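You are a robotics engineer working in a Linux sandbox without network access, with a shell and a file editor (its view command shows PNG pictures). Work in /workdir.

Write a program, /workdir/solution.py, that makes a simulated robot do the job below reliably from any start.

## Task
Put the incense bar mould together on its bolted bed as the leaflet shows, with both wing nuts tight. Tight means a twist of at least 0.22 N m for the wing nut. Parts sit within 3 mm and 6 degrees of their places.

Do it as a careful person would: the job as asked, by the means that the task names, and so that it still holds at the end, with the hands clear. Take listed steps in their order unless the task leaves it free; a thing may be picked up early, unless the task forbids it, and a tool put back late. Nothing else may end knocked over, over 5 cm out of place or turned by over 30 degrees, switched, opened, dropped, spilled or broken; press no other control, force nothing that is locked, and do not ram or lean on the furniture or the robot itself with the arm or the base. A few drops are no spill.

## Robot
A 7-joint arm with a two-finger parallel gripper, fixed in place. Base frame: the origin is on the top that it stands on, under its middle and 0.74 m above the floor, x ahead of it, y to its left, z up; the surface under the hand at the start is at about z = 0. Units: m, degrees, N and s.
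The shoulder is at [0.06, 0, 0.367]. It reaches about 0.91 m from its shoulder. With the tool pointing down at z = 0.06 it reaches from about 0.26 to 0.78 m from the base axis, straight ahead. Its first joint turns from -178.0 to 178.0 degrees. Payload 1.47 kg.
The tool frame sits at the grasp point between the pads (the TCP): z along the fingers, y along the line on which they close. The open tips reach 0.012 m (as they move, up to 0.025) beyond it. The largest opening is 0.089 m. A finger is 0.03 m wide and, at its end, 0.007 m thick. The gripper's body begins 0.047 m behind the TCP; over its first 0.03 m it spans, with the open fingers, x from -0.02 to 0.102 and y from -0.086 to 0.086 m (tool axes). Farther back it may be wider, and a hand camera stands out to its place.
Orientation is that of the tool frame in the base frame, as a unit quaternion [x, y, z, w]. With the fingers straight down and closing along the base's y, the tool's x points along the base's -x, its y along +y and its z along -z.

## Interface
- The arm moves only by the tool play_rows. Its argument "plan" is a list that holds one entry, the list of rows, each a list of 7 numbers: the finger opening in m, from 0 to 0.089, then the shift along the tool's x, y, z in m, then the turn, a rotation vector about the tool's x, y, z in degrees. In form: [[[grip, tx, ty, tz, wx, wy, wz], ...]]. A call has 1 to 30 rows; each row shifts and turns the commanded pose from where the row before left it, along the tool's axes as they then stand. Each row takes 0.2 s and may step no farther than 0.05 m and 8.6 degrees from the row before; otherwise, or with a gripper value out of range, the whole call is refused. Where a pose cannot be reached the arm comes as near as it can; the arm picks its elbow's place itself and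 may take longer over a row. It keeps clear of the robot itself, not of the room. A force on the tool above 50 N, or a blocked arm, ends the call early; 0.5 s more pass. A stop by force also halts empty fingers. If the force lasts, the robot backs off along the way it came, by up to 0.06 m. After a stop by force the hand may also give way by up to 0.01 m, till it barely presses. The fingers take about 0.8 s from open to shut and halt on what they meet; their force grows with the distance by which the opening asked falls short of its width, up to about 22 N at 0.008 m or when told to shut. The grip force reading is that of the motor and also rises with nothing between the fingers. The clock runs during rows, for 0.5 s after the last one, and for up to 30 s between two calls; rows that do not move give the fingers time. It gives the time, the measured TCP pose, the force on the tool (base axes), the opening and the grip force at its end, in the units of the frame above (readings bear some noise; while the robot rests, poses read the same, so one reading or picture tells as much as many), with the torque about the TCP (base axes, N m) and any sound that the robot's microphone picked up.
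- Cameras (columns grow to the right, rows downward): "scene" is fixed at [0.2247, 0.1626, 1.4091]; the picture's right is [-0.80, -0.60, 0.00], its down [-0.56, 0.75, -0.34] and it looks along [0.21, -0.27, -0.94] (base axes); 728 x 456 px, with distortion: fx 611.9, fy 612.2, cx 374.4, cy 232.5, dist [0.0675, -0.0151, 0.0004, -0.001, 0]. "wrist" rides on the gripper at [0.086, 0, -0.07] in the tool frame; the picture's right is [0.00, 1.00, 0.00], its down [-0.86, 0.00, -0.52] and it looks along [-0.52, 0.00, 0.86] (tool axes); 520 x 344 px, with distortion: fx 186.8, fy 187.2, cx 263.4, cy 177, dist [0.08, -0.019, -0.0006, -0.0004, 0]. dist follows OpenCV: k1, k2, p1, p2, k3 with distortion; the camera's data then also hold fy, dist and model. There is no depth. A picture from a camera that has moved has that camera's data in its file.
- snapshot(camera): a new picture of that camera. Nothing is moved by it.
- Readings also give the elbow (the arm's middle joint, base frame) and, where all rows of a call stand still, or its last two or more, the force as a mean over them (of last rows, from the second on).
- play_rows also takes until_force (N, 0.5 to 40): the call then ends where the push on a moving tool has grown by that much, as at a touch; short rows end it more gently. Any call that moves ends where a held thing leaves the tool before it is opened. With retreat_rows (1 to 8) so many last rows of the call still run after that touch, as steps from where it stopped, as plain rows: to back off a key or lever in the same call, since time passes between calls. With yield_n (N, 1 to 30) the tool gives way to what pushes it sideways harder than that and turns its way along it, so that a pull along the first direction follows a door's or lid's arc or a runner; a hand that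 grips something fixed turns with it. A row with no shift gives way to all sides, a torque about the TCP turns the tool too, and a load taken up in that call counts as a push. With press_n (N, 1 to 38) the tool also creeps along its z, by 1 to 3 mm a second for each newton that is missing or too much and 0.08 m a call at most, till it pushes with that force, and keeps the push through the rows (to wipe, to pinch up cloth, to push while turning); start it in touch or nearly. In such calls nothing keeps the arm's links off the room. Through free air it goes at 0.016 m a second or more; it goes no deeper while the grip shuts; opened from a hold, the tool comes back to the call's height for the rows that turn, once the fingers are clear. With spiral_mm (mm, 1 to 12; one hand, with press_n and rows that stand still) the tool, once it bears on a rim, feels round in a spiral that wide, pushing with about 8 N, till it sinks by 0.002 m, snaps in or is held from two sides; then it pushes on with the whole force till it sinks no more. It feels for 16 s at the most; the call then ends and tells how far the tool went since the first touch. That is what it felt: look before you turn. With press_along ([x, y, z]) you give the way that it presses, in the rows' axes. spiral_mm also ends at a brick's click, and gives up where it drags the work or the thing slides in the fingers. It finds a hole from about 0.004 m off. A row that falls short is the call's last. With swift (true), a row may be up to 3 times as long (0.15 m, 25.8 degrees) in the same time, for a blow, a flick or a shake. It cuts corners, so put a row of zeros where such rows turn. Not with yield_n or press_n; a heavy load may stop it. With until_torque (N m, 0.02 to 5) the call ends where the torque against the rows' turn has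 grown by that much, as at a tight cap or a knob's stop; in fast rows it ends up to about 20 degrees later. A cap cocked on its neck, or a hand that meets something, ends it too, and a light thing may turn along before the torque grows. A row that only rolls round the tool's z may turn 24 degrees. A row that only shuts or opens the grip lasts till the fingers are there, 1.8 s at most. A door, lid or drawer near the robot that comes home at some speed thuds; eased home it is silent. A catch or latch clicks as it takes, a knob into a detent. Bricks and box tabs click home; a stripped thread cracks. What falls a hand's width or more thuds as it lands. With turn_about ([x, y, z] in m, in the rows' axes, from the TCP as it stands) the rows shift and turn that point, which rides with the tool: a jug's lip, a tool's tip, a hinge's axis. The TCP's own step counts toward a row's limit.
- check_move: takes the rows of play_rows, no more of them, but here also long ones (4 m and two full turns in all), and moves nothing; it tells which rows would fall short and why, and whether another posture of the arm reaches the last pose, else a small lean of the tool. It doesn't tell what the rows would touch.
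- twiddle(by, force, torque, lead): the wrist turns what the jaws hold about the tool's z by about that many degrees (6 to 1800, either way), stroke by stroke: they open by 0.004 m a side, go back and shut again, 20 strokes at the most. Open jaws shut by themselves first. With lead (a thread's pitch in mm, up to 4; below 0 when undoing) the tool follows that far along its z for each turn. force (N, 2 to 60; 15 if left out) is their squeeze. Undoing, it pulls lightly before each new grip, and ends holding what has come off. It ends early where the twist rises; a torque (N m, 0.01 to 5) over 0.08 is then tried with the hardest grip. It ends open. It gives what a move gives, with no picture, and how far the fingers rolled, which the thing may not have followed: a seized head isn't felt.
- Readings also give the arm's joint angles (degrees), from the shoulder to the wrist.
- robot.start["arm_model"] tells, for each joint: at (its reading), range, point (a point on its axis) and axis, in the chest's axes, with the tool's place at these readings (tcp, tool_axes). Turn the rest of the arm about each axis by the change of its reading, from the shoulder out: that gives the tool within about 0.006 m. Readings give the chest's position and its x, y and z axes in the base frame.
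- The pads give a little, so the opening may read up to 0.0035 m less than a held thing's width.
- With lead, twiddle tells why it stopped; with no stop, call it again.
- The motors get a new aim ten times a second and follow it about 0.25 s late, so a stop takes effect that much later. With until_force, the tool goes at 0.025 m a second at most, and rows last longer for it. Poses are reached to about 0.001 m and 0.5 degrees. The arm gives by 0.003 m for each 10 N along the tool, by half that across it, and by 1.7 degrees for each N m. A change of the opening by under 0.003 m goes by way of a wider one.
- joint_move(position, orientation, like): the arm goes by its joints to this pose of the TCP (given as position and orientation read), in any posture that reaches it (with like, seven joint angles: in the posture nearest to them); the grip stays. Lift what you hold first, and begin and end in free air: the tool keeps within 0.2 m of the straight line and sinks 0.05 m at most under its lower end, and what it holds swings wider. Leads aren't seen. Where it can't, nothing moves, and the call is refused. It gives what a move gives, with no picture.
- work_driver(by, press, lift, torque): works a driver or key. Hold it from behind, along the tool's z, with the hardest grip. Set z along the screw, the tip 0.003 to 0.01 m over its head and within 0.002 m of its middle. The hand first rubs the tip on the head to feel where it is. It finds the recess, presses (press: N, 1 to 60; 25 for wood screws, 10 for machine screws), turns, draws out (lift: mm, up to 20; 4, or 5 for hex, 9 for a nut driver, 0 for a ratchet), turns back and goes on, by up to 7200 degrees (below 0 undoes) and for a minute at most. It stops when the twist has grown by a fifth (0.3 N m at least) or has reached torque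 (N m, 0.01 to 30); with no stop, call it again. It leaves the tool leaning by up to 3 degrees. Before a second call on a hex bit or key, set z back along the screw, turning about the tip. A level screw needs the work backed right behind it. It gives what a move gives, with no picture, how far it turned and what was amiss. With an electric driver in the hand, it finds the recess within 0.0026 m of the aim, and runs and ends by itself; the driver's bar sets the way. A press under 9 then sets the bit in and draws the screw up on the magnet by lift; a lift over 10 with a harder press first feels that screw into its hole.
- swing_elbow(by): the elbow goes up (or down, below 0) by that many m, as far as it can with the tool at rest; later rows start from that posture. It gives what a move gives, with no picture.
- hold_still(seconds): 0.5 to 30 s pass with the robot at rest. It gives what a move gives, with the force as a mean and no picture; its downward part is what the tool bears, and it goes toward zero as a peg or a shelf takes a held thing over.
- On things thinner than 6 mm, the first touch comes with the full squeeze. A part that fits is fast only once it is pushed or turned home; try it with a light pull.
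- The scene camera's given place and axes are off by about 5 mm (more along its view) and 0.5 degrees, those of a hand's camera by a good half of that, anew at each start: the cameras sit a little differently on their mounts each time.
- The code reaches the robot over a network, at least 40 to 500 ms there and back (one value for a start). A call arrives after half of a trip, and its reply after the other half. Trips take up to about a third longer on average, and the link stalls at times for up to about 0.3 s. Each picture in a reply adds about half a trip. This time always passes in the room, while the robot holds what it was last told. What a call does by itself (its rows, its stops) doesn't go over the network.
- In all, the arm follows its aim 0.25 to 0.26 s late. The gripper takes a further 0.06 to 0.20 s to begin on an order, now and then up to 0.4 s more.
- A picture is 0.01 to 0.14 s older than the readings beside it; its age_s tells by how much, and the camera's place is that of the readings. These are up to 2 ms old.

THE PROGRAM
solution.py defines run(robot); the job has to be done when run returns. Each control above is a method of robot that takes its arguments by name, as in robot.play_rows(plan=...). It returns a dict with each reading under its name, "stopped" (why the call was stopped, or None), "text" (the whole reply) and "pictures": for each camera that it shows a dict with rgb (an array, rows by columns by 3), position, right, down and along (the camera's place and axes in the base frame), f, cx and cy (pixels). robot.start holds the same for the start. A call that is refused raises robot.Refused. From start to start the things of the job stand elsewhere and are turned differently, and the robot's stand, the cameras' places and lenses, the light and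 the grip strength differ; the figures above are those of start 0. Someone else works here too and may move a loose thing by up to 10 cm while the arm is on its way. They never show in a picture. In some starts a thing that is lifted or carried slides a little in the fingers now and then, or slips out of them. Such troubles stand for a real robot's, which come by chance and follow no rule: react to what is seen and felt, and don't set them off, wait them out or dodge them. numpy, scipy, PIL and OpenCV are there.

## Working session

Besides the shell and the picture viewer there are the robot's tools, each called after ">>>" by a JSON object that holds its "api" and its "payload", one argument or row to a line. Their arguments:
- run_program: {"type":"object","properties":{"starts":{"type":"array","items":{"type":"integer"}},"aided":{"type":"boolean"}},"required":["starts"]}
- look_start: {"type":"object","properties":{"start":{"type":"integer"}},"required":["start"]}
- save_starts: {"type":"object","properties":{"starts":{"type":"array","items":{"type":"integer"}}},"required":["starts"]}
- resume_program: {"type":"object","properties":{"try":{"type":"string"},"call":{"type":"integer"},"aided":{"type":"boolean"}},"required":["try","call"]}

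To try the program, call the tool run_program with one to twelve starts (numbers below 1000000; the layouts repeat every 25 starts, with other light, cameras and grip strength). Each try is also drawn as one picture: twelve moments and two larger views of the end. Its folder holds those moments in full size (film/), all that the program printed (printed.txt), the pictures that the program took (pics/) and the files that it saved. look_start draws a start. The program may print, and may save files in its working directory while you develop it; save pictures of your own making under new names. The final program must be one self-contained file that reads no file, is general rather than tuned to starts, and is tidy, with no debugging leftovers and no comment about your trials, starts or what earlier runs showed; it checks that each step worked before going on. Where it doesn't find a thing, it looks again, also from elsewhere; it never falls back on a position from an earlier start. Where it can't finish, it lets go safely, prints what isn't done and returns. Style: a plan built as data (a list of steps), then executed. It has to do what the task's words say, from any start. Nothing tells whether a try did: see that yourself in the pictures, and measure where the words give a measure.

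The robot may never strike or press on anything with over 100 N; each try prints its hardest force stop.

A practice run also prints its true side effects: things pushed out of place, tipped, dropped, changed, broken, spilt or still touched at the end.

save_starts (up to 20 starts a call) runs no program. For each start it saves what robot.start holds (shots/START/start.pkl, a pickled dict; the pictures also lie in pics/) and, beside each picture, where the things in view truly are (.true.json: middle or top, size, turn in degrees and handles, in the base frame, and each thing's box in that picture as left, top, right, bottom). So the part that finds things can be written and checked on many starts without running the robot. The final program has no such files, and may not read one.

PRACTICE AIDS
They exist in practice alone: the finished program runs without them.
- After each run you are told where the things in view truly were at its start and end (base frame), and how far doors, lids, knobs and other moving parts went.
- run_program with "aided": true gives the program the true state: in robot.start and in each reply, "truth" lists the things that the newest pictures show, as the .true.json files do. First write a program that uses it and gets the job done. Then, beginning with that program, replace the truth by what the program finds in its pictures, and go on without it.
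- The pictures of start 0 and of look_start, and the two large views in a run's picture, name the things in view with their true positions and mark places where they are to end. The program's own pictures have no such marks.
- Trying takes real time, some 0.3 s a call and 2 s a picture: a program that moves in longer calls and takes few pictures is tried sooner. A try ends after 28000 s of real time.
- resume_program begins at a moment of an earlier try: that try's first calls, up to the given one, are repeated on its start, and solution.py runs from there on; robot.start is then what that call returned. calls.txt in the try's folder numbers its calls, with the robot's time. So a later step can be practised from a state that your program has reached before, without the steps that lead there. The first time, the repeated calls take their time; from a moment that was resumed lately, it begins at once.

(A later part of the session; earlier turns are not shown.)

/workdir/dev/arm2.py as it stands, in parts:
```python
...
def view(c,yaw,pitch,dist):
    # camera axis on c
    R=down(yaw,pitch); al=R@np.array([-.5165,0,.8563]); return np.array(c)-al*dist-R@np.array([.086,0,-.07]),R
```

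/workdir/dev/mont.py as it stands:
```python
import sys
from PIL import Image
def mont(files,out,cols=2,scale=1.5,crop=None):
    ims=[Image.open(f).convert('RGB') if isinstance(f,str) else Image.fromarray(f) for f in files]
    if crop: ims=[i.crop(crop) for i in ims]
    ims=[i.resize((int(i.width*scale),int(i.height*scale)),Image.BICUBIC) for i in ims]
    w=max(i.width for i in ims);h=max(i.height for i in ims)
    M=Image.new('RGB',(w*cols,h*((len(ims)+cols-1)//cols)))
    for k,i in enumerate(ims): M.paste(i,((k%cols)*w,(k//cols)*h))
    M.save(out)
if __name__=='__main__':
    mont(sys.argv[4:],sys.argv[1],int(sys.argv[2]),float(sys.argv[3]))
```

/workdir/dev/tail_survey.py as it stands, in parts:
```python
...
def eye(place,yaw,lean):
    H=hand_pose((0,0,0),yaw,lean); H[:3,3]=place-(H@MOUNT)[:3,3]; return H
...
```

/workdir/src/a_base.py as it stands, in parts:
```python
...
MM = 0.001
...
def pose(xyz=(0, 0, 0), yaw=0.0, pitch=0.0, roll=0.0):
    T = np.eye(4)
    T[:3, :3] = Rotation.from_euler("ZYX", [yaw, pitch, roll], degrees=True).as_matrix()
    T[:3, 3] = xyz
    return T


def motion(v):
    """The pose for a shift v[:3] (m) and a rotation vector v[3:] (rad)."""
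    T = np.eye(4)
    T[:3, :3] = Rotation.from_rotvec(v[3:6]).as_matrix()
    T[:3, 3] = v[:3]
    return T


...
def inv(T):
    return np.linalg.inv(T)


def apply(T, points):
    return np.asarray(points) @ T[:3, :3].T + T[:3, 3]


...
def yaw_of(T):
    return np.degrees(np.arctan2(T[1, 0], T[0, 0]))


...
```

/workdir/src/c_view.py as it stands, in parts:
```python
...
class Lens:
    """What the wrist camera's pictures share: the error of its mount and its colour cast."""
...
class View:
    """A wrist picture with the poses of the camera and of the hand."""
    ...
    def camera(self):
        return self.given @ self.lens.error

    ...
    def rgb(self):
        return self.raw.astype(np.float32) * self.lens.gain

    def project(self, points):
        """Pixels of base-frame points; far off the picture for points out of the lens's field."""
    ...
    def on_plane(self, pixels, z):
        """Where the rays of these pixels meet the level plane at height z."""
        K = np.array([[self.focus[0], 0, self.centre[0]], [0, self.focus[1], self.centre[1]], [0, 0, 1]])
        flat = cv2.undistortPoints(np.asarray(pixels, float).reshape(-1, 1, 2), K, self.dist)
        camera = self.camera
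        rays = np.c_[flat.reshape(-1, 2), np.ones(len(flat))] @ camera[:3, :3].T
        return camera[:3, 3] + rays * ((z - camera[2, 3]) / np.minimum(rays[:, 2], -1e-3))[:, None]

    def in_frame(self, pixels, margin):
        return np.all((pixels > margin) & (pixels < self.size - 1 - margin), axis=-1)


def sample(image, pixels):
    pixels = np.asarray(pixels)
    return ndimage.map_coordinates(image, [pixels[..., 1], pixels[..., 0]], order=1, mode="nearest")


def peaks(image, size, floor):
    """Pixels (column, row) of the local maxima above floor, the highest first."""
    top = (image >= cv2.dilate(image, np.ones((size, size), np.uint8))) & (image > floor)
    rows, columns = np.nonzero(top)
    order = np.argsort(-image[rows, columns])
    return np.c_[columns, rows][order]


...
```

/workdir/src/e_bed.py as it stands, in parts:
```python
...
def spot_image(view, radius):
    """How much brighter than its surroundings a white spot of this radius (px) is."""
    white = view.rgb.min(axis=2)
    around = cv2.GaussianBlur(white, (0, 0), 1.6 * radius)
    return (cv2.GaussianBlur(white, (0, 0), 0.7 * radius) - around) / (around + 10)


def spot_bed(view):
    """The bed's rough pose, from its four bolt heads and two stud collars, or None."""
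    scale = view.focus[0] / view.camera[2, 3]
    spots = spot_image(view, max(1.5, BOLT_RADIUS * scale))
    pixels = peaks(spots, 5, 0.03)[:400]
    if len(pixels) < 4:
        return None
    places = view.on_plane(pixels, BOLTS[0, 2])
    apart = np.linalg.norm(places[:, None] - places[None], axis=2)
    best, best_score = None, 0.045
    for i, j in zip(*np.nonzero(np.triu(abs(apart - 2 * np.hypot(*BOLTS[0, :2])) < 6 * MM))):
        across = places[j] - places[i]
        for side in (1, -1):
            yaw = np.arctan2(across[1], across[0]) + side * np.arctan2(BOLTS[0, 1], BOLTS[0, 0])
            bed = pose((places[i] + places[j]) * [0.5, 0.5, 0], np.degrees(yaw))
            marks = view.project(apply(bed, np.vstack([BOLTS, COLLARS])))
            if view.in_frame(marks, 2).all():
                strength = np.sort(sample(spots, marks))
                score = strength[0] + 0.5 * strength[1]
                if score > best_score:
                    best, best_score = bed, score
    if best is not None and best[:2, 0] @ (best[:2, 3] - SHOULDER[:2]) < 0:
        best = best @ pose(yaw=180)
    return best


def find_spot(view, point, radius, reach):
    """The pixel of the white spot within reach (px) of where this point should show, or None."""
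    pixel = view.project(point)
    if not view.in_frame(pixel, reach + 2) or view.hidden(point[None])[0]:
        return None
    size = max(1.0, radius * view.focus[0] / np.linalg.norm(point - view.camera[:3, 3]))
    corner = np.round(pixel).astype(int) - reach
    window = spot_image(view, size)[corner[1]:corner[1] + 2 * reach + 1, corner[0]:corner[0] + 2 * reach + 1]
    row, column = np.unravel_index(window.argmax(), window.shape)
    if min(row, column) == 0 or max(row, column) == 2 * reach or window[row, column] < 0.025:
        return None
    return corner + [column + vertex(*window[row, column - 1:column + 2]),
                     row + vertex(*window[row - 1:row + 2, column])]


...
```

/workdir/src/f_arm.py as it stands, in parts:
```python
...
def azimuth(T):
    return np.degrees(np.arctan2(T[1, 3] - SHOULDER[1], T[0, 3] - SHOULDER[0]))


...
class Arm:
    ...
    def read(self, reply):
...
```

```bash
cd /workdir && ls runs/008_start12 runs/008_start12/pics shots/0 shots/0/pics && python dev/mont.py /tmp/m.png 3 1.2 runs/008_start12/pics/*wrist.png && cat shots/0/pics/*scene.true.json | head -c 2500
```

```text
runs/008_start12:
calls.txt
film
film.png
pics
printed.txt
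solution.py
survey.pkl

runs/008_start12/pics:
000_scene.json
000_scene.png
000_wrist.json
000_wrist.png
005_wrist.json
005_wrist.png
007_wrist.json
007_wrist.png
010_wrist.json
010_wrist.png
012_wrist.json
012_wrist.png
015_wrist.json
015_wrist.png
017_wrist.json
017_wrist.png
020_wrist.json
020_wrist.png
022_wrist.json
022_wrist.png

shots/0:
pics
start.pkl

shots/0/pics:
000_scene.json
000_scene.png
000_scene.true.json
000_wrist.json
000_wrist.png
000_wrist.true.json
{"time_s": 0.0, "things": [{"name": "mould liner", "centre": [0.211, -0.368, 0.017], "size": [0.22, 0.06, 0.006], "yaw": 179.0, "tilt": 0, "foot_top_z": [0.014, 0.02], "box": [464, 233, 557, 309]}, {"name": "end comb", "centre": [0.523, -0.052, 0.015], "size": [0.024, 0.072, 0.03], "yaw": -18.0, "tilt": 0, "foot_top_z": [0.0, 0.03], "box": [307, 282, 338, 310]}, {"name": "end comb", "centre": [0.2, -0.227, 0.015], "size": [0.024, 0.072, 0.03], "yaw": 171.0, "tilt": 0, "foot_top_z": [0.0, 0.03], "box": [465, 304, 496, 336]}, {"name": "mould wall", "centre": [0.693, -0.107, 0.023], "size": [0.18, 0.004, 0.03], "yaw": -174.0, "tilt": 0, "foot_top_z": [0.008, 0.038], "box": [248, 215, 314, 256]}, {"name": "mould wall", "centre": [0.696, -0.138, 0.023], "size": [0.18, 0.004, 0.03], "yaw": -174.0, "tilt": 0, "foot_top_z": [0.008, 0.038], "box": [256, 205, 314, 242]}, {"name": "mould wall", "centre": [0.7, -0.168, 0.023], "size": [0.18, 0.004, 0.03], "yaw": -174.0, "tilt": 0, "foot_top_z": [0.008, 0.038], "box": [263, 194, 316, 228]}, {"name": "mould wall", "centre": [0.703, -0.199, 0.023], "size": [0.18, 0.004, 0.03], "yaw": -174.0, "tilt": 0, "foot_top_z": [0.008, 0.038], "box": [271, 184, 320, 216]}, {"name": "rammer", "centre": [0.525, -0.338, 0.024], "size": [0.164, 0.013, 0.047], "yaw": 169.0, "tilt": 0, "foot_top_z":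 [0.0, 0.047], "box": [382, 187, 406, 212]}, {"name": "rammer", "centre": [0.712, -0.277, 0.032], "size": [0.164, 0.013, 0.047], "yaw": -174.0, "tilt": 0, "foot_top_z": [0.008, 0.055], "box": [290, 161, 327, 188]}, {"name": "rammer", "centre": [0.716, -0.316, 0.032], "size": [0.164, 0.013, 0.047], "yaw": -174.0, "tilt": 0, "foot_top_z": [0.008, 0.055], "box": [299, 148, 335, 172]}, {"name": "press bar", "centre": [0.126, -0.175, 0.006], "size": [0.03, 0.144, 0.012], "yaw": 172.0, "tilt": 0, "foot_top_z": [0.0, 0.012], "box": [473, 332, 521, 373]}, {"name": "wing nut", "centre": [0.395, -0.353, 0.011], "size": [0.041, 0.017, 0.022], "yaw": -54.0, "tilt": 0, "foot_top_z": [0.0, 0.022], "box": [438, 222, 445, 239]}, {"name": "wing nut", "centre": [0.29, -0.306, 0.011], "size": [0.041, 0.017, 0.022], "yaw": -8.0, "tilt": 0, "foot_top_z": [0.0, 0.022], "box": [460, 264, 475, 277]}]}
```

View /tmp/m.png

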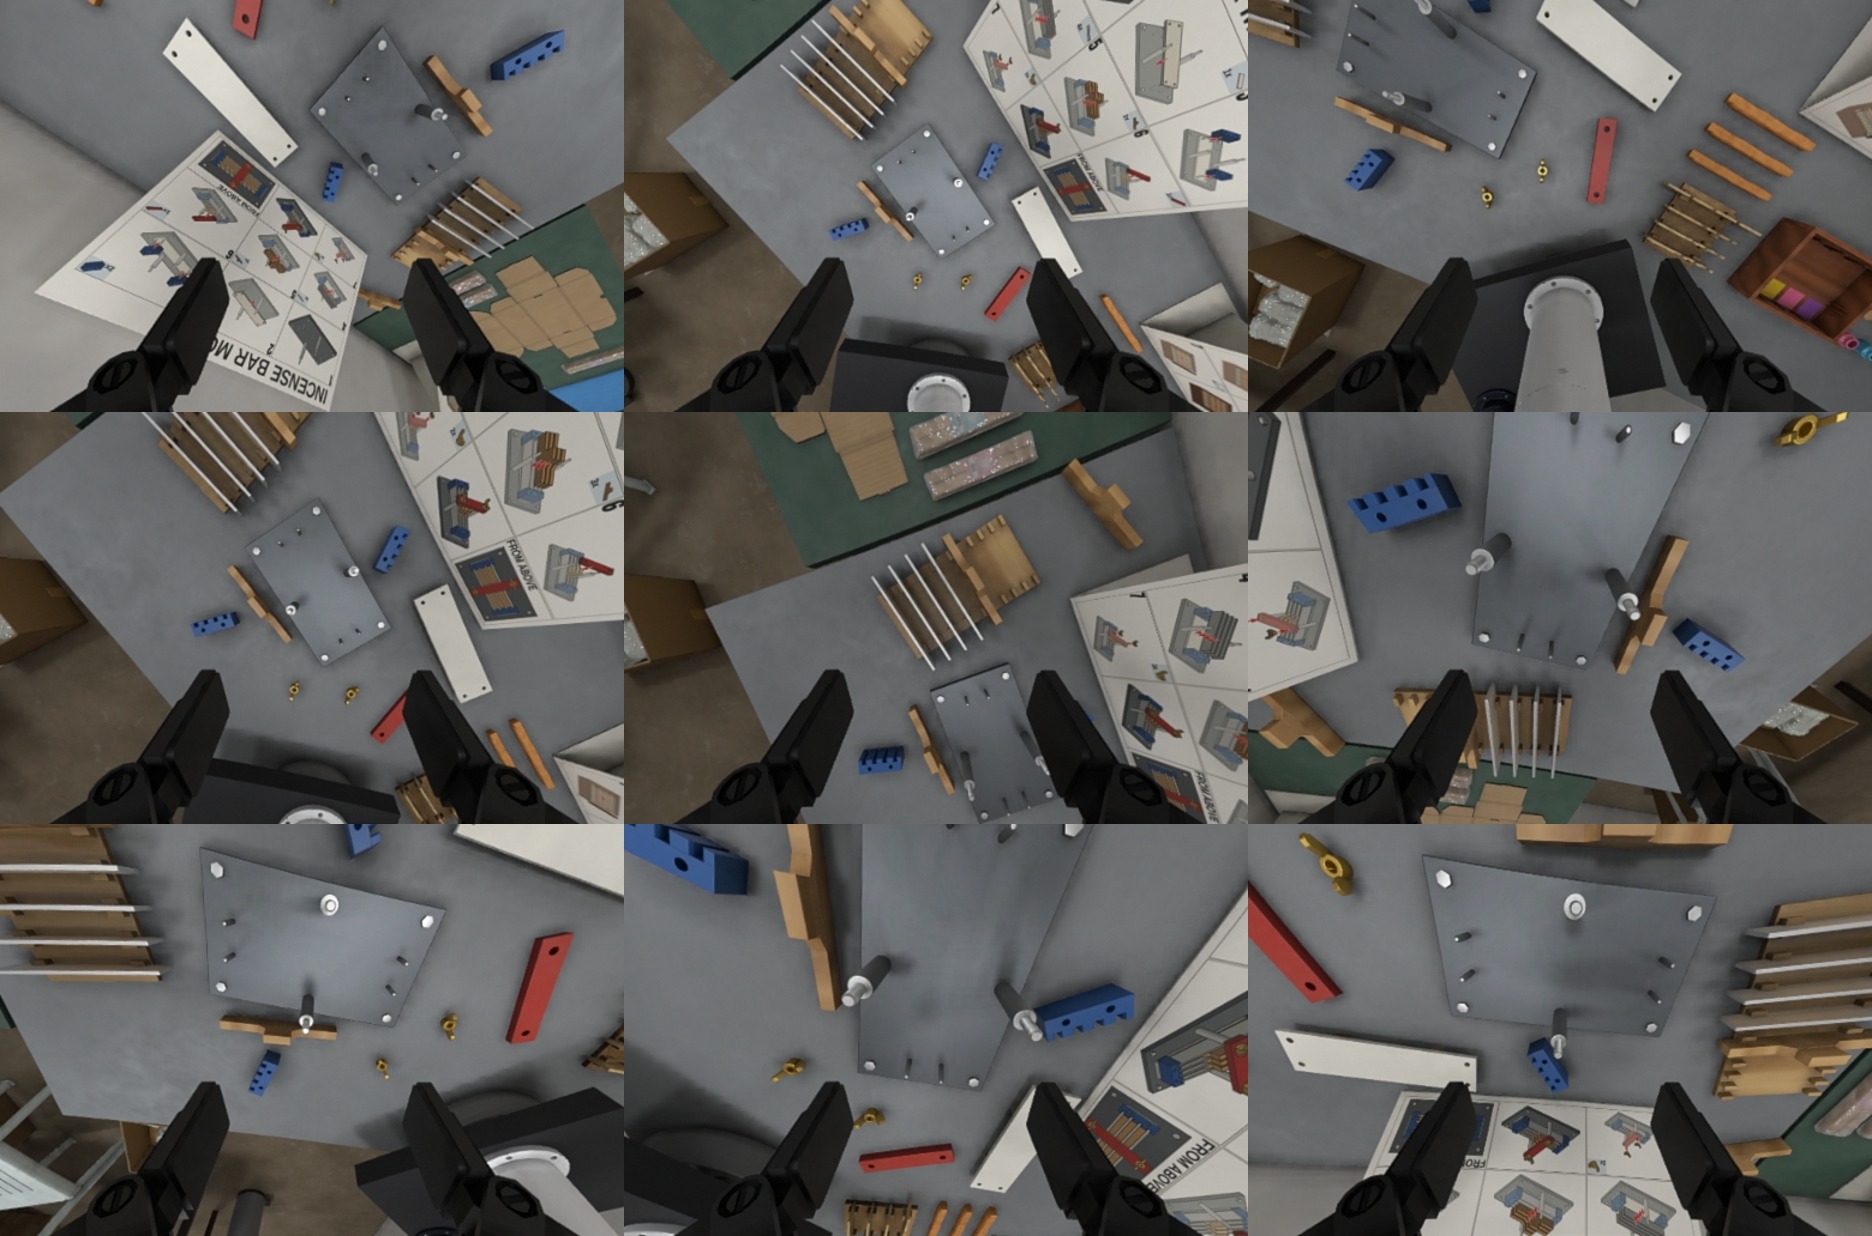

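View /workdir/start0/pics/000_scene.png

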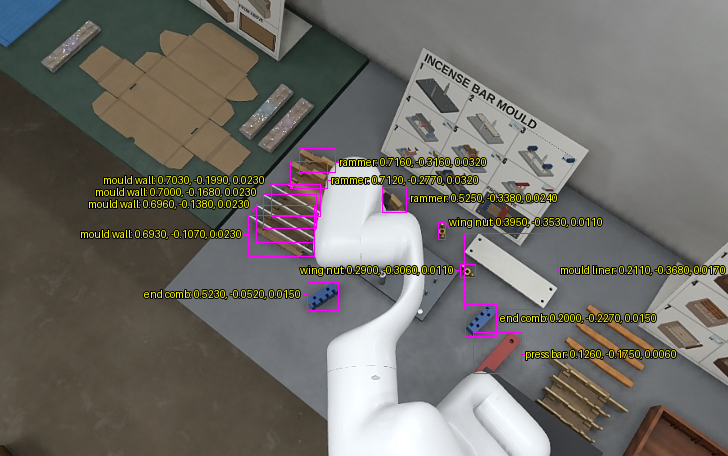

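```bash
cd /workdir && ls runs/004_start2/pics/*wrist.png | wc -l; ls runs/005_start2/pics/*wrist.png | wc -l; python dev/mont.py /tmp/m.png 4 0.9 runs/005_start2/pics/*wrist.png; python dev/mont.py /tmp/m2.png 4 0.9 runs/004_start2/pics/*wrist.png; cat dev/lib0.py; python - <<'E'
import pickle
L=pickle.load(open('/workdir/runs/005_start2/log.pkl','rb'))
print(type(L),len(L)); 
for e in L[:3]: print(type(e), [type(x) for x in e] if isinstance(e,(tuple,list)) else e.keys())
E
```

```text
16
32
import numpy as np, pickle, time, os
from scipy.spatial.transform import Rotation as Rot
def down(yaw, pitch=0.0):
    # tool x along yaw direction (deg); pitch about tool y
    a=np.radians(yaw)
    x=np.array([np.cos(a),np.sin(a),0]); z=np.array([0,0,-1.]); y=np.cross(z,x)
    return np.column_stack([x,y,z])@Rot.from_euler('y',pitch,degrees=True).as_matrix()
class Arm:
    def __init__(s,robot):
        s.r=robot; s.take(robot.start); s.grip=0.089; s.log=[]
    def take(s,o):
        s.o=o; s.p=np.array(o['position']); s.R=Rot.from_quat(o['orientation']).as_matrix(); return o
    def rows(s,p,R,grip=None,step=0.045,ang=8.0,p0=None,R0=None):
        p0=s.p if p0 is None else p0; R0=s.R if R0 is None else R0
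        g=s.grip if grip is None else grip
        rv=Rot.from_matrix(R0.T@R).as_rotvec()
        n=int(max(1,np.ceil(np.linalg.norm(p-p0)/step),np.ceil(np.degrees(np.linalg.norm(rv))/ang)))
        out=[]
        for i in range(n):
            Ri=R0@Rot.from_rotvec(rv*i/n).as_matrix()
            out.append([g,*map(float,Ri.T@(p-p0)/n),*map(float,np.degrees(rv)/n)])
        return out
    def go(s,p,R=None,grip=None,step=0.045,**kw):
        p=np.array(p,float); R=s.R if R is None else R
        if grip is not None: s.grip=grip
        rows=s.rows(p,R,step=step)
        t=time.time()
        for i in range(0,len(rows),30):
            o=s.take(s.r.play_rows(plan=[rows[i:i+30]],**kw))
        print('go',np.round(p,4),'err mm',np.round((s.p-p)*1000,2),'rot',np.round(np.degrees(Rot.from_matrix(R.T@s.R).as_rotvec()),2),'F',o['ft_force'],'w',o['width'],'J',o['joint angles'],o['stopped'],'pics',list(o.get('pictures',{})),'t',o['time_s'],'real %.1f'%(time.time()-t))
        return o
    def snap(s,cam='wrist'):
        t=time.time()
        o=s.r.snapshot(camera=cam); s.log.append(o); print('snap',list(o.keys()),'real %.1f'%(time.time()-t)); return o
<class 'list'> 31
<class 'dict'> dict_keys(['stopped', 'text', 'taken', 'truth', 'pictures', 'pose'])
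<class 'dict'> dict_keys(['stopped', 'text', 'taken', 'truth', 'pictures', 'pose'])
<class 'dict'> dict_keys(['stopped', 'text', 'taken', 'truth', 'pictures', 'pose'])
```

View /tmp/m.png

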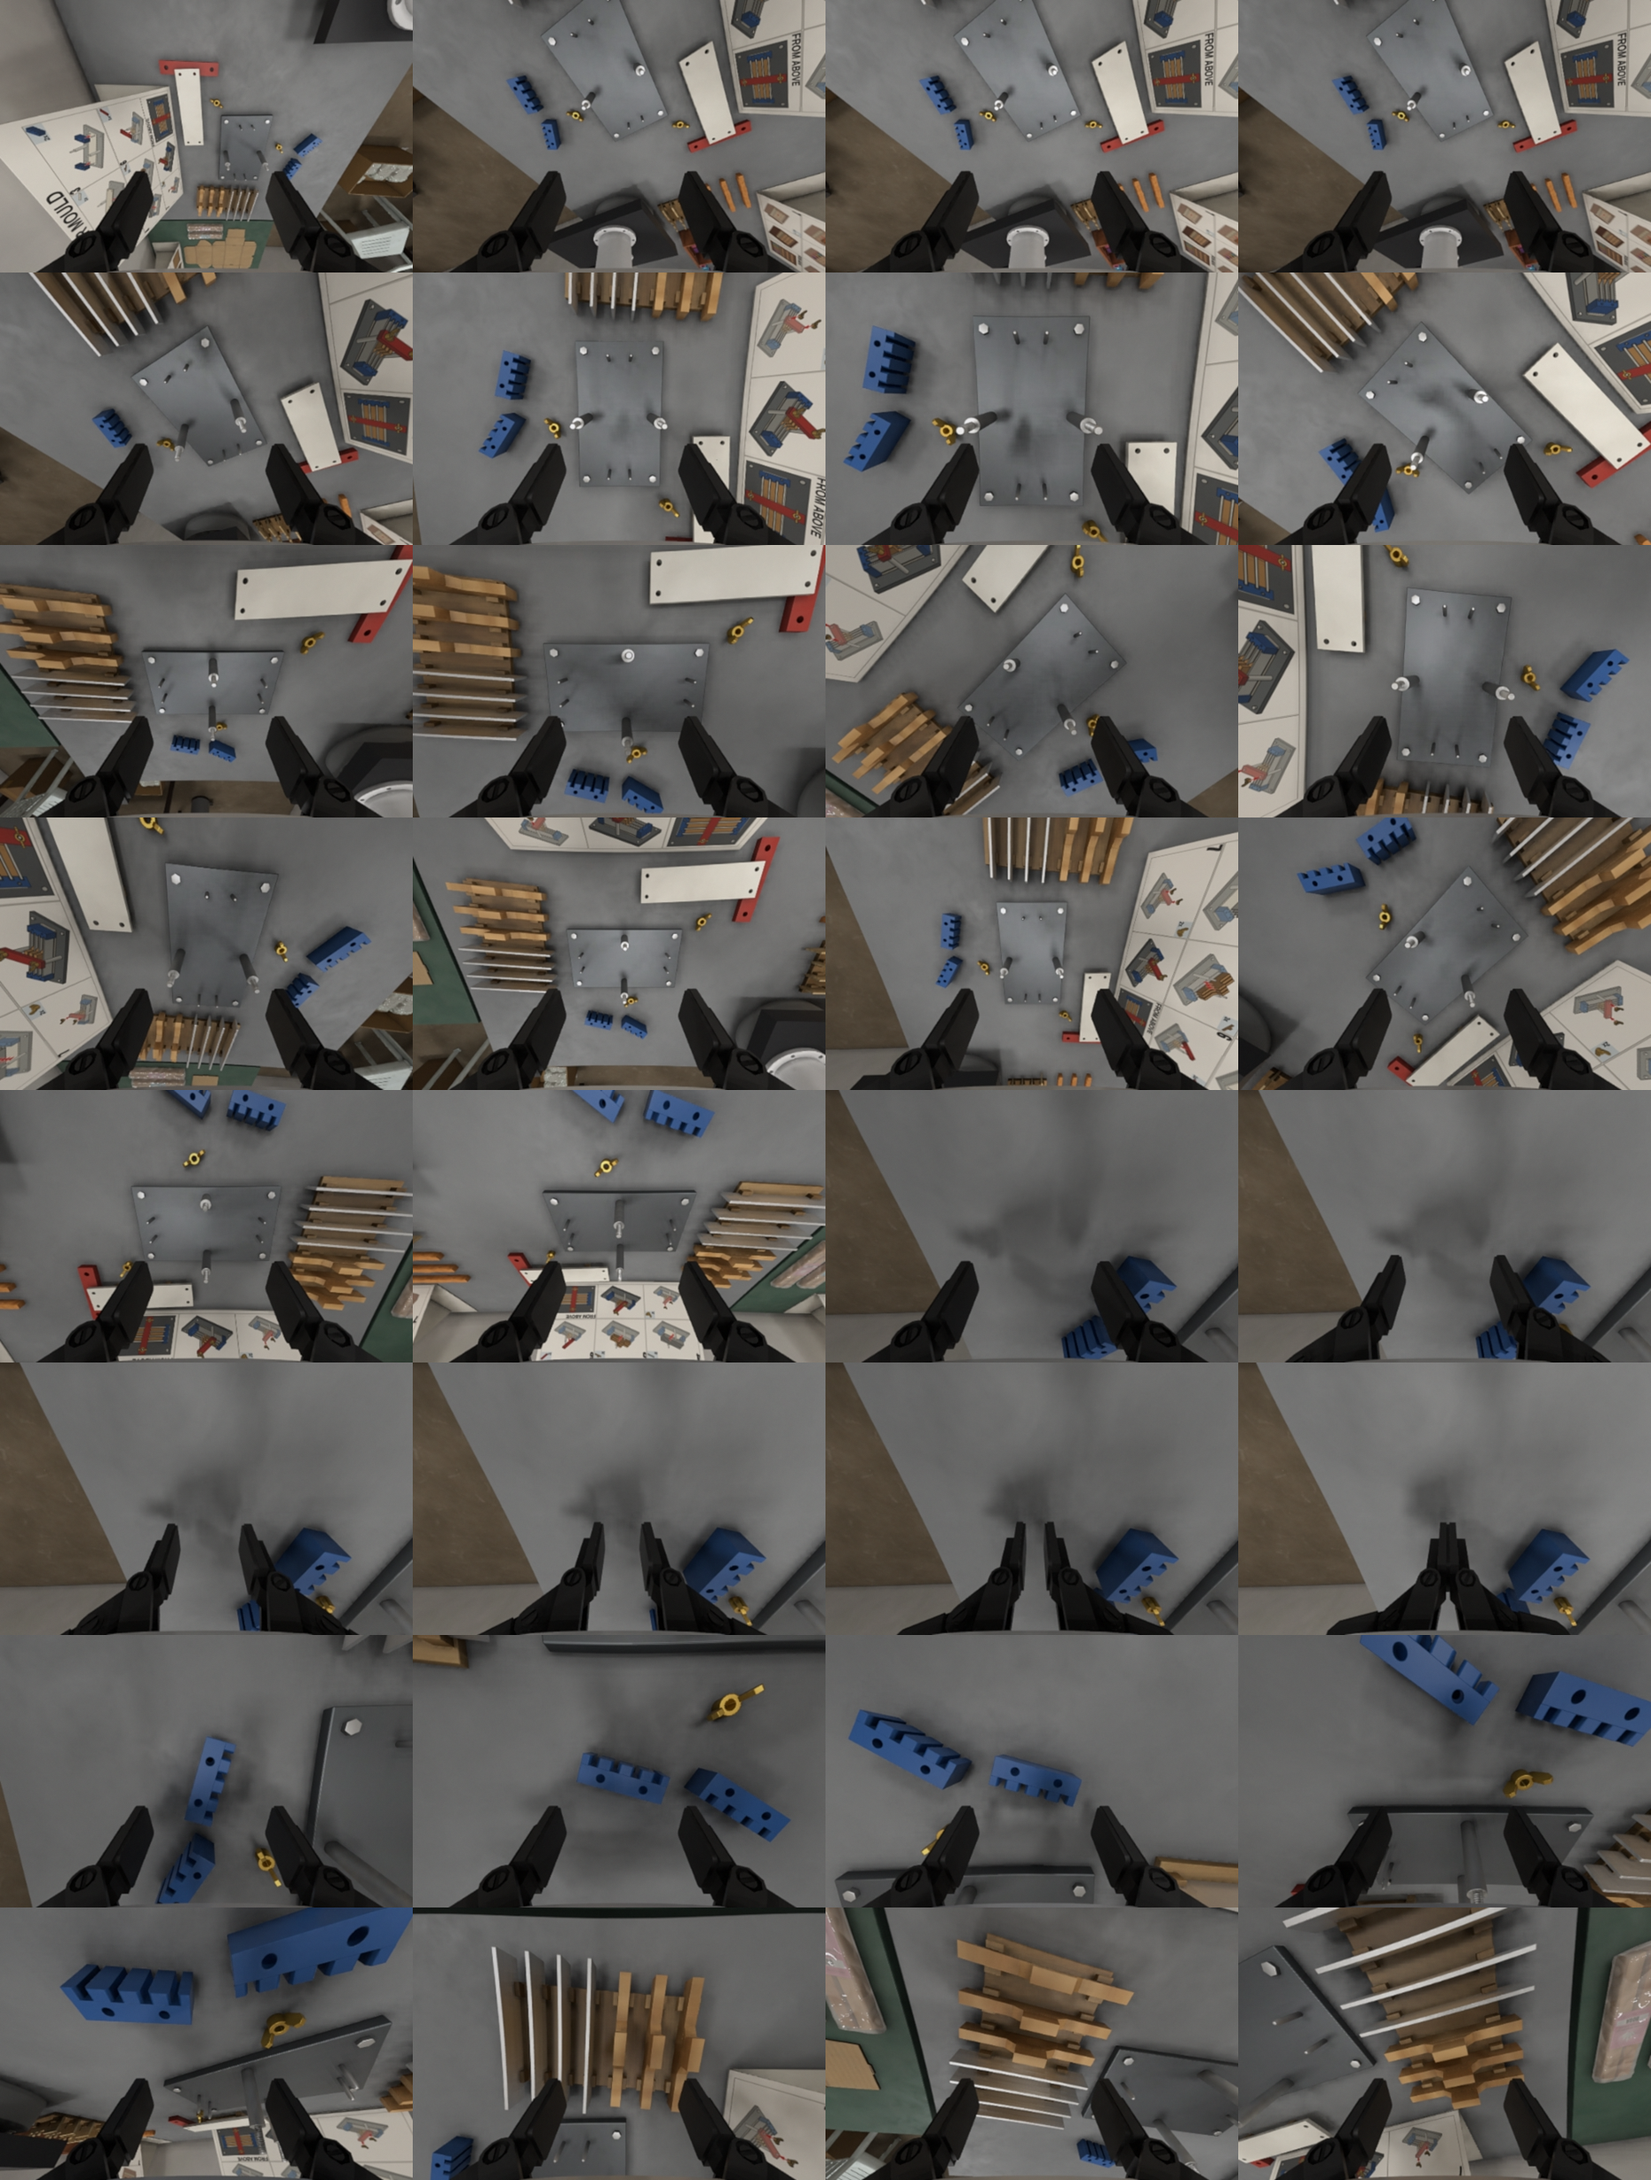

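```bash
cd /workdir && cat > src/b_shapes.py <<'E'
# ---------------------------------------------------------------- drawings (mm)

def boxes(*spans):
    """Boxes given as (x0, x1, y0, y1, z0, z1), as an array of low and high corners in metres."""
    return np.sort(np.array(spans, float).reshape(-1, 3, 2), axis=2).transpose(0, 2, 1) * MM


def depth_in(solids, points):
    """How far each point lies outside the nearest of these boxes; below zero inside one."""
    q = abs(points[:, None] - solids.mean(axis=1)) - (solids[:, 1] - solids[:, 0]) / 2
    return (np.linalg.norm(np.maximum(q, 0), axis=2) + np.minimum(q.max(axis=2), 0)).min(axis=1)


def blocked(solids, eye, points):
    """Whether one of the boxes stands between the eye and each point."""
    rays = points - eye
    t = (solids - eye)[None] / np.where(abs(rays) < 1e-9, 1e-9, rays)[:, None, None]
    enter, leave = t.min(axis=2).max(axis=2), t.max(axis=2).min(axis=2)
    end = 1 - 1.5 * MM / np.linalg.norm(rays, axis=1)[:, None]
    return ((enter < leave) & (leave > 0) & (enter < end)).any(axis=1)


def skin(solids, pitch=5 * MM):
    """Points all over the surfaces of these boxes."""
    points = []
    for low, high in solids:
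        axes = [np.linspace(a, b, int(np.ceil((b - a) / pitch)) + 1) for a, b in zip(low, high)]
        grid = np.stack(np.meshgrid(*axes), -1).reshape(-1, 3)
        points.append(grid[((grid == low) | (grid == high)).any(axis=1)])
    return np.vstack(points)


def tip_depth(opening):
    """How far the fingertips reach beyond the TCP; they swing on links."""
    link = 56.7 * MM
    return 25.5 * MM - link + np.sqrt(link ** 2 - (opening / 2 - 8 * MM) ** 2)


def hand_solids(opening):
    """The fingers, their links, the gripper's body and the camera, in the tool frame."""
    w, tip = max(opening, 0.0) / 2 / MM, tip_depth(opening) / MM
    finger = [(15, w, w + 7, 12, 0), (15, w, w + 13, 42, 12), (17, w, w + 19, 60, 42),
              (20, w - 6, w + 30, 75, 55), (20, w, w + 42, 105, 68)]
    return boxes(*[(-x, x, side * y0, side * y1, tip - z0, tip - z1)
                   for x, y0, y1, z0, z1 in finger for side in (1, -1)],
                 (-30, 30, -52, 52, -80, -47), (-40, 40, -52, 52, -260, -80), (-58, -30, -30, 30, -125, -85),
                 (76, 112, -16, 16, -108, -66), (38, 90, -12, 12, -135, -90))


SHOULDER = np.array([0.06, 0.0, 0.367])
STAND = boxes((-130, 140, -125, 210, 65, 100), (-90, 90, -90, 90, 0, 65), (-10, 130, -70, 70, 100, 430))
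WIDEST = 0.089

BOLT_RADIUS = 6.5 * MM
BOLTS = np.array([(x, y, 15.0) for x in (113, -113) for y in (60.5, -60.5)]) * MM
PIN_TIPS = np.array([(x, y, 40.3) for x in (99, -99) for y in (18, -18)]) * MM
COLLARS = np.array([(0, 56, 75), (0, -56, 75)]) * MM
BED = boxes((-125, 125, -72.5, 72.5, 0, 10),
            *[(x - 6, x + 6, y - 6, y + 6, 10, z) for x, y, z in BOLTS / MM],
            *[(x - 2.5, x + 2.5, y - 2.5, y + 2.5, 10, z) for x, y, z in PIN_TIPS / MM],
            *[(-7.5, 7.5, y - 7.5, y + 7.5, 10, z) for _, y, z in COLLARS / MM],
            *[(-4, 4, y - 4, y + 4, z, 97.5) for _, y, z in COLLARS / MM])


E
python - <<'E'
import re
p='/workdir/src/c_view.py'
s=open(p).read()
s=s.replace('''    def in_frame(self, pixels, margin):''','''    def hidden(self, points):
        """Which of these points the fingers hide."""
        to_hand = inv(self.hand)
        fingers = hand_solids(self.opening)[:10] + np.array([[-1.5], [1.5]]) * MM
        return blocked(fingers, apply(to_hand, self.camera[:3, 3]), apply(to_hand, points))

    def in_frame(self, pixels, margin):''')
open(p,'w').write(s)
E
cat > dev/dv.py <<'E'
import sys,pickle,glob,json,numpy as np
sys.path.insert(0,'/workdir/dev')
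import glob as _g
exec(''.join(open(f).read() for f in sorted(_g.glob('/workdir/src/[a-y]_*.py'))))
from mont import mont
np.set_printoptions(precision=4,suppress=True,linewidth=170)
def mkview(raw,given,focus,centre,dist,opening,lens):
    return View(dict(rgb=raw,f=focus[0],fy=focus[1],cx=centre[0],cy=centre[1],dist=dist,position=given[:3,3],right=given[:3,0],down=given[:3,1],along=given[:3,2]),lens,opening)
def load_survey(p):
    V,bed,err,truth=pickle.load(open(p,'rb'))[:4]; lens=Lens(); lens.error=err
    return [(v[0],mkview(*v[1:],lens)) for v in V],bed,lens,truth
def load_log(p):
    lens=Lens(); lens.error=motion(np.r_[np.array([-0.193,-1.400,-0.716])*MM,np.radians([0.347,0.051,-0.074])])
    L=pickle.load(open(p,'rb')); out=[]
    for o in L:
        if 'wrist' in o['pictures']: out.append(View(o['pictures']['wrist'],lens,o['pose']['width'] if 'pose' in o and isinstance(o['pose'],dict) else .089))
    return out,L
def canvas(view,k=3,gam=.75):
    return cv2.resize((255*(np.clip(view.rgb,0,255)/255)**gam).astype(np.uint8),None,fx=k,fy=k,interpolation=cv2.INTER_CUBIC)
def dots(im,px,k=3,c=(255,0,0),r=1):
    for u in np.reshape(px,(-1,2)):
        if abs(u).max()<900: cv2.circle(im,tuple(np.round(((u+.5)*k-.5)*16).astype(int)),int(r*16),c,-1,cv2.LINE_AA,4)
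E
python - <<'E'
exec(open('/workdir/dev/dv.py').read())
V,L=load_log('/workdir/runs/005_start2/log.pkl')
print(type(L[0]['pose']),[round(v.opening,3) for v in V])
ims=[]
for i in (17,18,19,20,21,22):
    v=V[i]; im=canvas(v,1)
    g=np.stack(np.meshgrid(np.arange(520),np.arange(344)),-1).reshape(-1,2)
    h=v.hidden(v.on_plane(g,-.5)).reshape(344,520).astype(np.uint8)
    cs,_=cv2.findContours(h,cv2.RETR_LIST,cv2.CHAIN_APPROX_NONE); cv2.drawContours(im,cs,-1,(255,0,0),1); ims.append(im)
mont(ims,'/tmp/m.png',3,1.2)
E
```

```text
<class 'dict'> [0.089, 0.089, 0.089, 0.089, 0.089, 0.089, 0.089, 0.089, 0.089, 0.089, 0.089, 0.089, 0.089, 0.089, 0.089, 0.089, 0.089, 0.089, 0.07, 0.05, 0.03, 0.015, 0.0, 0.088, 0.088, 0.088, 0.088, 0.088, 0.088, 0.088, 0.088]
```

View /tmp/m.png

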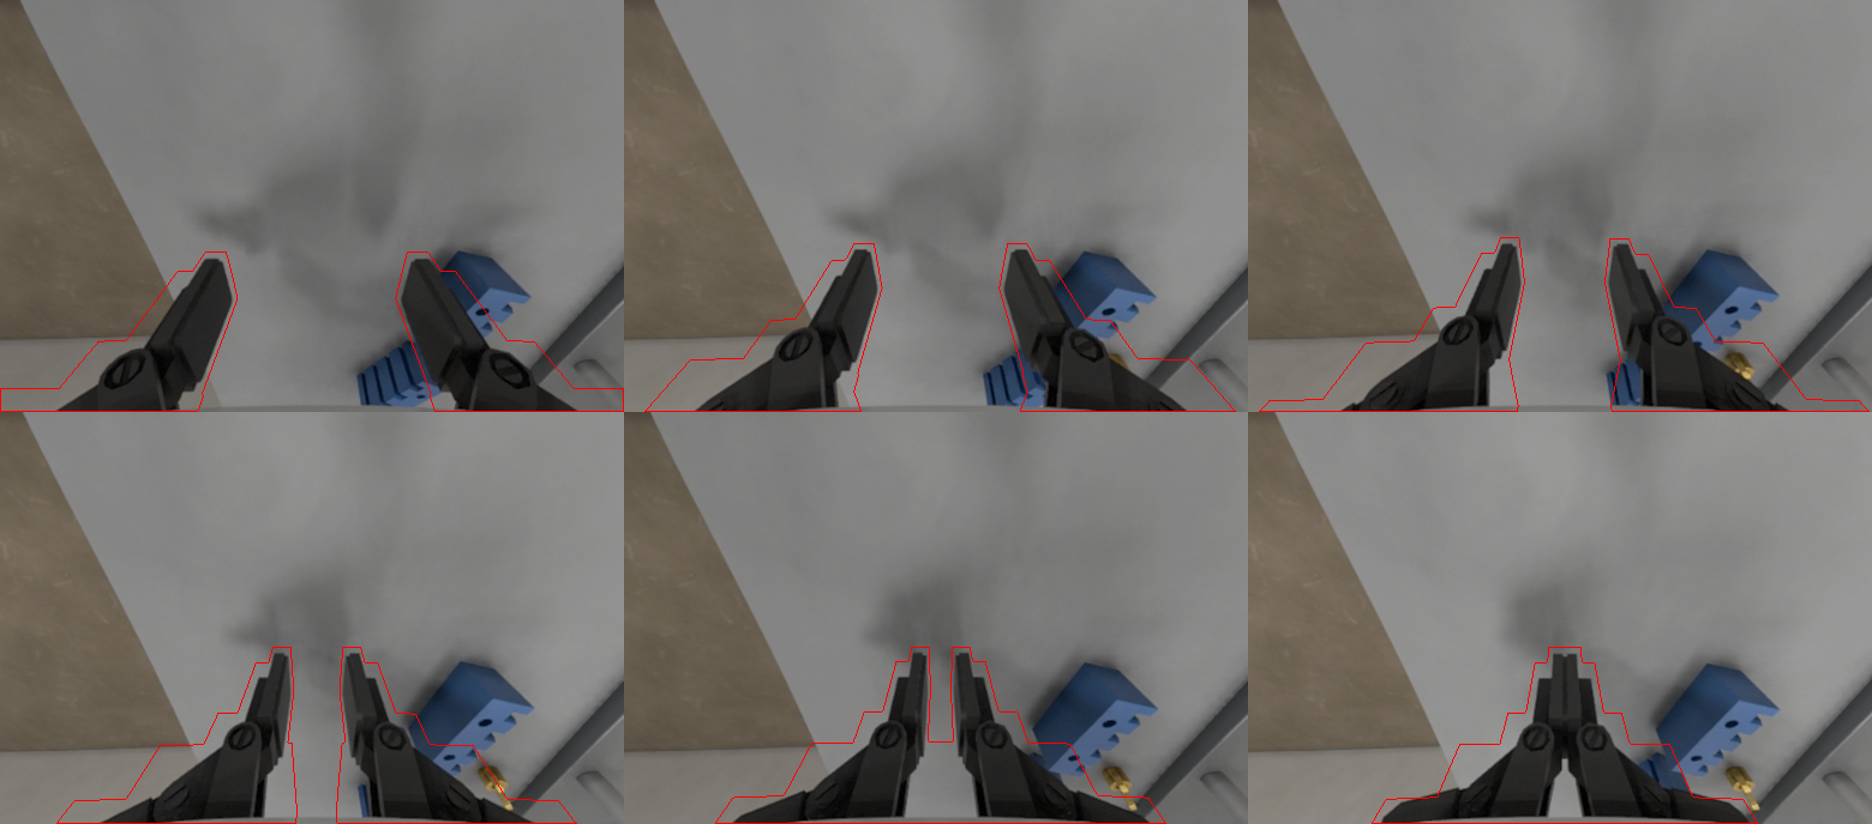

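```bash
cd /workdir && python - <<'E'
p='/workdir/src/e_bed.py'
s=open(p).read()
a=s.index('def spot_bed'); b=s.index('def find_spot')
s=s[:a]+'''def spot_bed(view):
    """The bare bed's rough pose, from its white bolt heads and collars on plain grey, or None."""
    spots = spot_image(view, max(1.5, BOLT_RADIUS * view.focus[0] / view.camera[2, 3]))
    white = view.rgb.min(axis=2)
    plate = np.array([(x, y, 10) for x in range(-80, 81, 8) for y in range(-64, 65, 8)]) * MM
    places = view.on_plane(peaks(spots, 5, 0.03)[:500], BOLTS[0, 2])
    apart = np.linalg.norm(places[:, None] - places[None], axis=2)
    best, best_score = None, 0.045
    for i, j in zip(*np.nonzero(np.triu(abs(apart - 2 * np.hypot(*BOLTS[0, :2])) < 6 * MM))):
        across = places[j] - places[i]
        for side in (1, -1):
            yaw = np.arctan2(across[1], across[0]) + side * np.arctan2(BOLTS[0, 1], BOLTS[0, 0])
            bed = pose((places[i] + places[j]) * [0.5, 0.5, 0], np.degrees(yaw))
            marks = view.project(apply(bed, np.vstack([BOLTS, COLLARS])))
            strength = np.sort(sample(spots, marks))
            score = strength[0] + 0.5 * strength[1]
            if score > best_score and view.in_frame(marks, 2).all():
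                dark, grey, light = np.percentile(sample(white, view.project(apply(bed, plate))), [12, 50, 88])
                if light < 1.6 * dark and np.median(sample(white, marks)) > 1.25 * grey:
                    best, best_score = bed, score
    if best is not None and best[:2, 0] @ (best[:2, 3] - SHOULDER[:2]) < 0:
        best = best @ pose(yaw=180)
    return best


'''+s[b:]
open(p,'w').write(s)
E
python - <<'E'
exec(open('/workdir/dev/dv.py').read())
import time
for s in (0,6,12):
    V,bed,lens,truth=load_survey(f'/workdir/runs/008_start{s}/survey.pkl'); lens.error=np.eye(4)
    for tag,v in V:
        b=spot_bed(v); print(s,tag,None if b is None else (b[:2,3],round(yaw_of(b),1)))
for s in range(40):
    st=pickle.load(open(f'/workdir/shots/{s}/start.pkl','rb')); v=View(st['pictures']['wrist'],Lens(),.089); t=time.time(); b=spot_bed(v)
    print(s,np.round(v.camera[:3,3],2),None if b is None else (b[:2,3],round(yaw_of(b),1),'r',round(np.linalg.norm(b[:2,3]-SHOULDER[:2]),3),round(azimuth(b))),round(time.time()-t,2))
E
```

```text
0 first (array([ 0.4045, -0.3742]), np.float64(-22.2))
0 survey None
0 survey (array([ 0.4383, -0.222 ]), np.float64(0.3))
0 survey None
0 cal None
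0 cal (array([ 0.435 , -0.2226]), np.float64(-0.3))
0 cal None
0 cal None
6 first (array([0.264, 0.391]), np.float64(90.1))
6 survey (array([0.2646, 0.3893]), np.float64(90.1))
6 survey None
6 survey None
6 cal None
6 cal (array([0.2624, 0.3902]), np.float64(90.5))
6 cal None
6 cal None
12 first (array([0.4618, 0.0819]), np.float64(44.7))
12 survey None
12 survey (array([0.4611, 0.0812]), np.float64(44.7))
12 survey (array([0.4597, 0.0796]), np.float64(44.7))
12 cal None
12 cal (array([0.4627, 0.0816]), np.float64(45.0))
12 cal None
12 cal (array([0.4646, 0.0805]), np.float64(45.2))
0 [ 0.36 -0.1   0.45] (array([ 0.4312, -0.22  ]), np.float64(-0.2), 'r', np.float64(0.431), -31) 0.55
1 [ 0.22 -0.38  0.43] (array([ 0.335 , -0.2705]), np.float64(0.1), 'r', np.float64(0.386), -45) 0.66
2 [ 0.14 -0.33  0.42] (array([ 0.4408, -0.2196]), np.float64(0.1), 'r', np.float64(0.44), -30) 0.44
3 [ 0.33 -0.21  0.45] (array([ 0.434 , -0.2704]), np.float64(-0.1), 'r', np.float64(0.462), -36) 0.49
4 [ 0.28 -0.14  0.46] (array([ 0.484 , -0.2735]), np.float64(0.5), 'r', np.float64(0.504), -33) 0.52
5 [0.37 0.09 0.36] None 0.37
6 [0.19 0.27 0.42] (array([0.2713, 0.3832]), np.float64(90.2), 'r', np.float64(0.438), 61) 0.51
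7 [ 0.17 -0.46  0.36] (array([ 0.2852, -0.2742]), np.float64(0.1), 'r', np.float64(0.355), -51) 0.54
8 [ 0.37 -0.07  0.39] None 0.34
9 [0.18 0.4  0.46] (array([0.5075, 0.0948]), np.float64(-69.7), 'r', np.float64(0.457), 12) 0.47
10 [0.37 0.1  0.35] None 0.48
11 [0.31 0.36 0.44] (array([0.4276, 0.1147]), np.float64(44.7), 'r', np.float64(0.385), 17) 0.53
12 [ 0.37 -0.05  0.43] (array([0.4651, 0.0814]), np.float64(45.0), 'r', np.float64(0.413), 11) 0.46
13 [ 0.37 -0.18  0.43] (array([0.9876, 0.19  ]), np.float64(-72.0), 'r', np.float64(0.947), 12) 0.51
14 [ 0.36 -0.2   0.39] None 0.47
15 [ 0.37 -0.06  0.46] (array([ 0.4347, -0.2195]), np.float64(-0.1), 'r', np.float64(0.434), -30) 0.46
16 [0.37 0.08 0.38] (array([ 0.4337, -0.2147]), np.float64(0.2), 'r', np.float64(0.431), -30) 0.33
17 [ 0.08 -0.32  0.35] None 0.27
18 [0.34 0.   0.42] (array([ 0.4325, -0.2693]), np.float64(0.1), 'r', np.float64(0.46), -36) 0.36
19 [ 0.24 -0.3   0.41] (array([ 0.3848, -0.2726]), np.float64(-0.1), 'r', np.float64(0.424), -40) 0.44
20 [ 0.36 -0.11  0.43] (array([0.4275, 0.0437]), np.float64(44.9), 'r', np.float64(0.37), 7) 0.4
21 [ 0.37 -0.07  0.37] (array([ 0.4851, -0.2678]), np.float64(-0.3), 'r', np.float64(0.502), -32) 0.31
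22 [0.33 0.08 0.42] (array([0.4283, 0.0465]), np.float64(45.1), 'r', np.float64(0.371), 7) 0.35
23 [ 0.09 -0.37  0.45] (array([ 0.4314, -0.2193]), np.float64(-0.1), 'r', np.float64(0.431), -31) 0.4
24 [-0.11  0.53  0.42] (array([0.2741, 0.3807]), np.float64(89.3), 'r', np.float64(0.437), 61) 0.3
25 [ 0.19 -0.25  0.44] (array([ 0.4337, -0.2173]), np.float64(-0.5), 'r', np.float64(0.432), -30) 0.56
26 [ 0.09 -0.42  0.45] (array([ 0.3404, -0.2719]), np.float64(0.4), 'r', np.float64(0.391), -44) 0.62
27 [ 0.37 -0.07  0.35] (array([ 0.4326, -0.2205]), np.float64(0.0), 'r', np.float64(0.433), -31) 0.37
28 [ 0.37 -0.15  0.37] (array([ 0.4344, -0.2687]), np.float64(0.2), 'r', np.float64(0.461), -36) 0.45
29 [0.3  0.08 0.43] (array([ 0.488 , -0.2693]), np.float64(0.2), 'r', np.float64(0.506), -32) 0.34
30 [ 0.25 -0.34  0.35] (array([ 0.3844, -0.2214]), np.float64(0.2), 'r', np.float64(0.393), -34) 0.49
31 [-0.18  0.35  0.35] None 0.23
32 [ 0.14 -0.42  0.46] (array([ 0.288 , -0.2694]), np.float64(-0.3), 'r', np.float64(0.353), -50) 0.88
33 [ 0.23 -0.22  0.35] (array([ 0.3798, -0.2702]), np.float64(0.0), 'r', np.float64(0.419), -40) 0.58
34 [0.36 0.12 0.37] (array([0.4637, 0.0776]), np.float64(44.8), 'r', np.float64(0.411), 11) 0.63
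35 [0.37 0.28 0.35] None 0.52
36 [0.17 0.32 0.42] (array([0.429 , 0.1063]), np.float64(45.1), 'r', np.float64(0.384), 16) 0.42
37 [ 0.28 -0.2   0.36] (array([0.463 , 0.0817]), np.float64(44.6), 'r', np.float64(0.411), 11) 0.48
38 [ 0.41 -0.21  0.35] None 0.46
39 [ 0.37 -0.09  0.44] (array([ 0.8565, -0.5626]), np.float64(-42.1), 'r', np.float64(0.975), -35) 0.53
```

```bash
cd /workdir && python - <<'E'
p='/workdir/src/e_bed.py'
s=open(p).read()
a=s.index('def spot_bed'); b=s.index('def find_spot')
s=s[:a]+'''def spot_bed(view):
    """The bare bed's rough pose, from its four white bolt heads on plain grey, or None."""
    spots = spot_image(view, max(1.5, BOLT_RADIUS * view.focus[0] / view.camera[2, 3]))
    white = cv2.GaussianBlur(view.rgb.min(axis=2), (0, 0), 0.8) + 5
    plate = np.array([(x, y, 10) for x in range(-80, 81, 8) for y in range(-64, 65, 8)]) * MM
    rings = BOLTS[:, None] + circle(0, 0, 12, 0) * MM
    places = view.on_plane(peaks(spots, 5, 0.03)[:500], BOLTS[0, 2])
    apart = np.linalg.norm(places[:, None] - places[None], axis=2)
    best, best_score = None, 1.12
    for i, j in zip(*np.nonzero(np.triu(abs(apart - 2 * np.hypot(*BOLTS[0, :2])) < 7 * MM))):
        across = places[j] - places[i]
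        for side in (1, -1):
            yaw = np.arctan2(across[1], across[0]) + side * np.arctan2(BOLTS[0, 1], BOLTS[0, 0])
            bed = pose((places[i] + places[j]) * [0.5, 0.5, 0], np.degrees(yaw))
            heads = view.project(apply(bed, BOLTS))
            if view.in_frame(heads, 4).all() and sample(spots, heads).min() > 0.02:
                around = np.percentile(sample(white, view.project(apply(bed, rings))), 85, axis=1)
                score = (sample(white, heads) / around).min()
                dark, light = np.percentile(sample(white, view.project(apply(bed, plate))), [12, 88])
                if score > best_score and light < 1.7 * dark:
                    best, best_score = bed, score
    if best is not None and best[:2, 0] @ (best[:2, 3] - SHOULDER[:2]) < 0:
        best = best @ pose(yaw=180)
    return best


'''+s[b:]
open(p,'w').write(s)
p='/workdir/src/b_shapes.py'
s=open(p).read()
s=s.replace('''def depth_in(''','''def circle(x, y, radius, z, count=12):
    """A closed line, anticlockwise from above; a negative radius makes it run the other way."""
    turns = np.sign(radius) * np.linspace(0, 2 * np.pi, count + 1)
    return np.c_[x + abs(radius) * np.cos(turns), y + abs(radius) * np.sin(turns), np.full(count + 1, z)]


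def depth_in(''')
open(p,'w').write(s)
E
python - <<'E'
exec(open('/workdir/dev/dv.py').read())
import time
f=lambda b:None if b is None else '%.3f %.3f %.1f'%(*b[:2,3],yaw_of(b))
for s in (0,6,12):
    V,bed,lens,truth=load_survey(f'/workdir/runs/008_start{s}/survey.pkl'); lens.error=np.eye(4)
    print(s,[f(spot_bed(v)) for tag,v in V])
R=[]
for s in range(40):
    st=pickle.load(open(f'/workdir/shots/{s}/start.pkl','rb')); v=View(st['pictures']['wrist'],Lens(),.089); R.append(f(spot_bed(v)))
for s in range(25): print(s,R[s],'|',R[s+25] if s<15 else '')
E
```

```text
0 [None, None, '0.438 -0.222 0.4', None, None, '0.435 -0.223 0.3', None, None]
6 [None, '0.265 0.389 90.1', None, None, None, '0.262 0.390 90.5', None, None]
12 ['0.462 0.081 44.9', None, '0.462 0.082 44.9', '0.460 0.080 44.7', None, '0.463 0.082 45.0', None, '0.465 0.081 45.2']
0 0.430 -0.221 0.0 | 0.434 -0.217 -0.5
1 0.335 -0.271 0.1 | 0.342 -0.273 -0.3
2 0.441 -0.220 0.1 | 0.433 -0.221 0.0
3 0.434 -0.270 -0.3 | 0.434 -0.269 0.2
4 0.484 -0.273 0.5 | 0.487 -0.269 0.7
5 None | 0.385 -0.222 0.3
6 0.271 0.383 90.2 | None
7 0.285 -0.274 0.1 | 0.288 -0.268 -0.1
8 None | 0.380 -0.270 0.0
9 None | 0.464 0.078 44.8
10 None | None
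11 0.427 0.115 45.0 | 0.429 0.106 45.1
12 0.466 0.082 45.0 | 0.462 0.081 45.4
13 None | None
14 None | None
15 0.435 -0.219 -0.1 | 
16 0.434 -0.215 0.2 | 
17 None | 
18 0.432 -0.269 0.1 | 
19 0.385 -0.272 -0.6 | 
20 0.427 0.044 44.9 | 
21 0.485 -0.268 -0.3 | 
22 0.428 0.047 45.1 | 
23 0.431 -0.219 -0.1 | 
24 None | 
```

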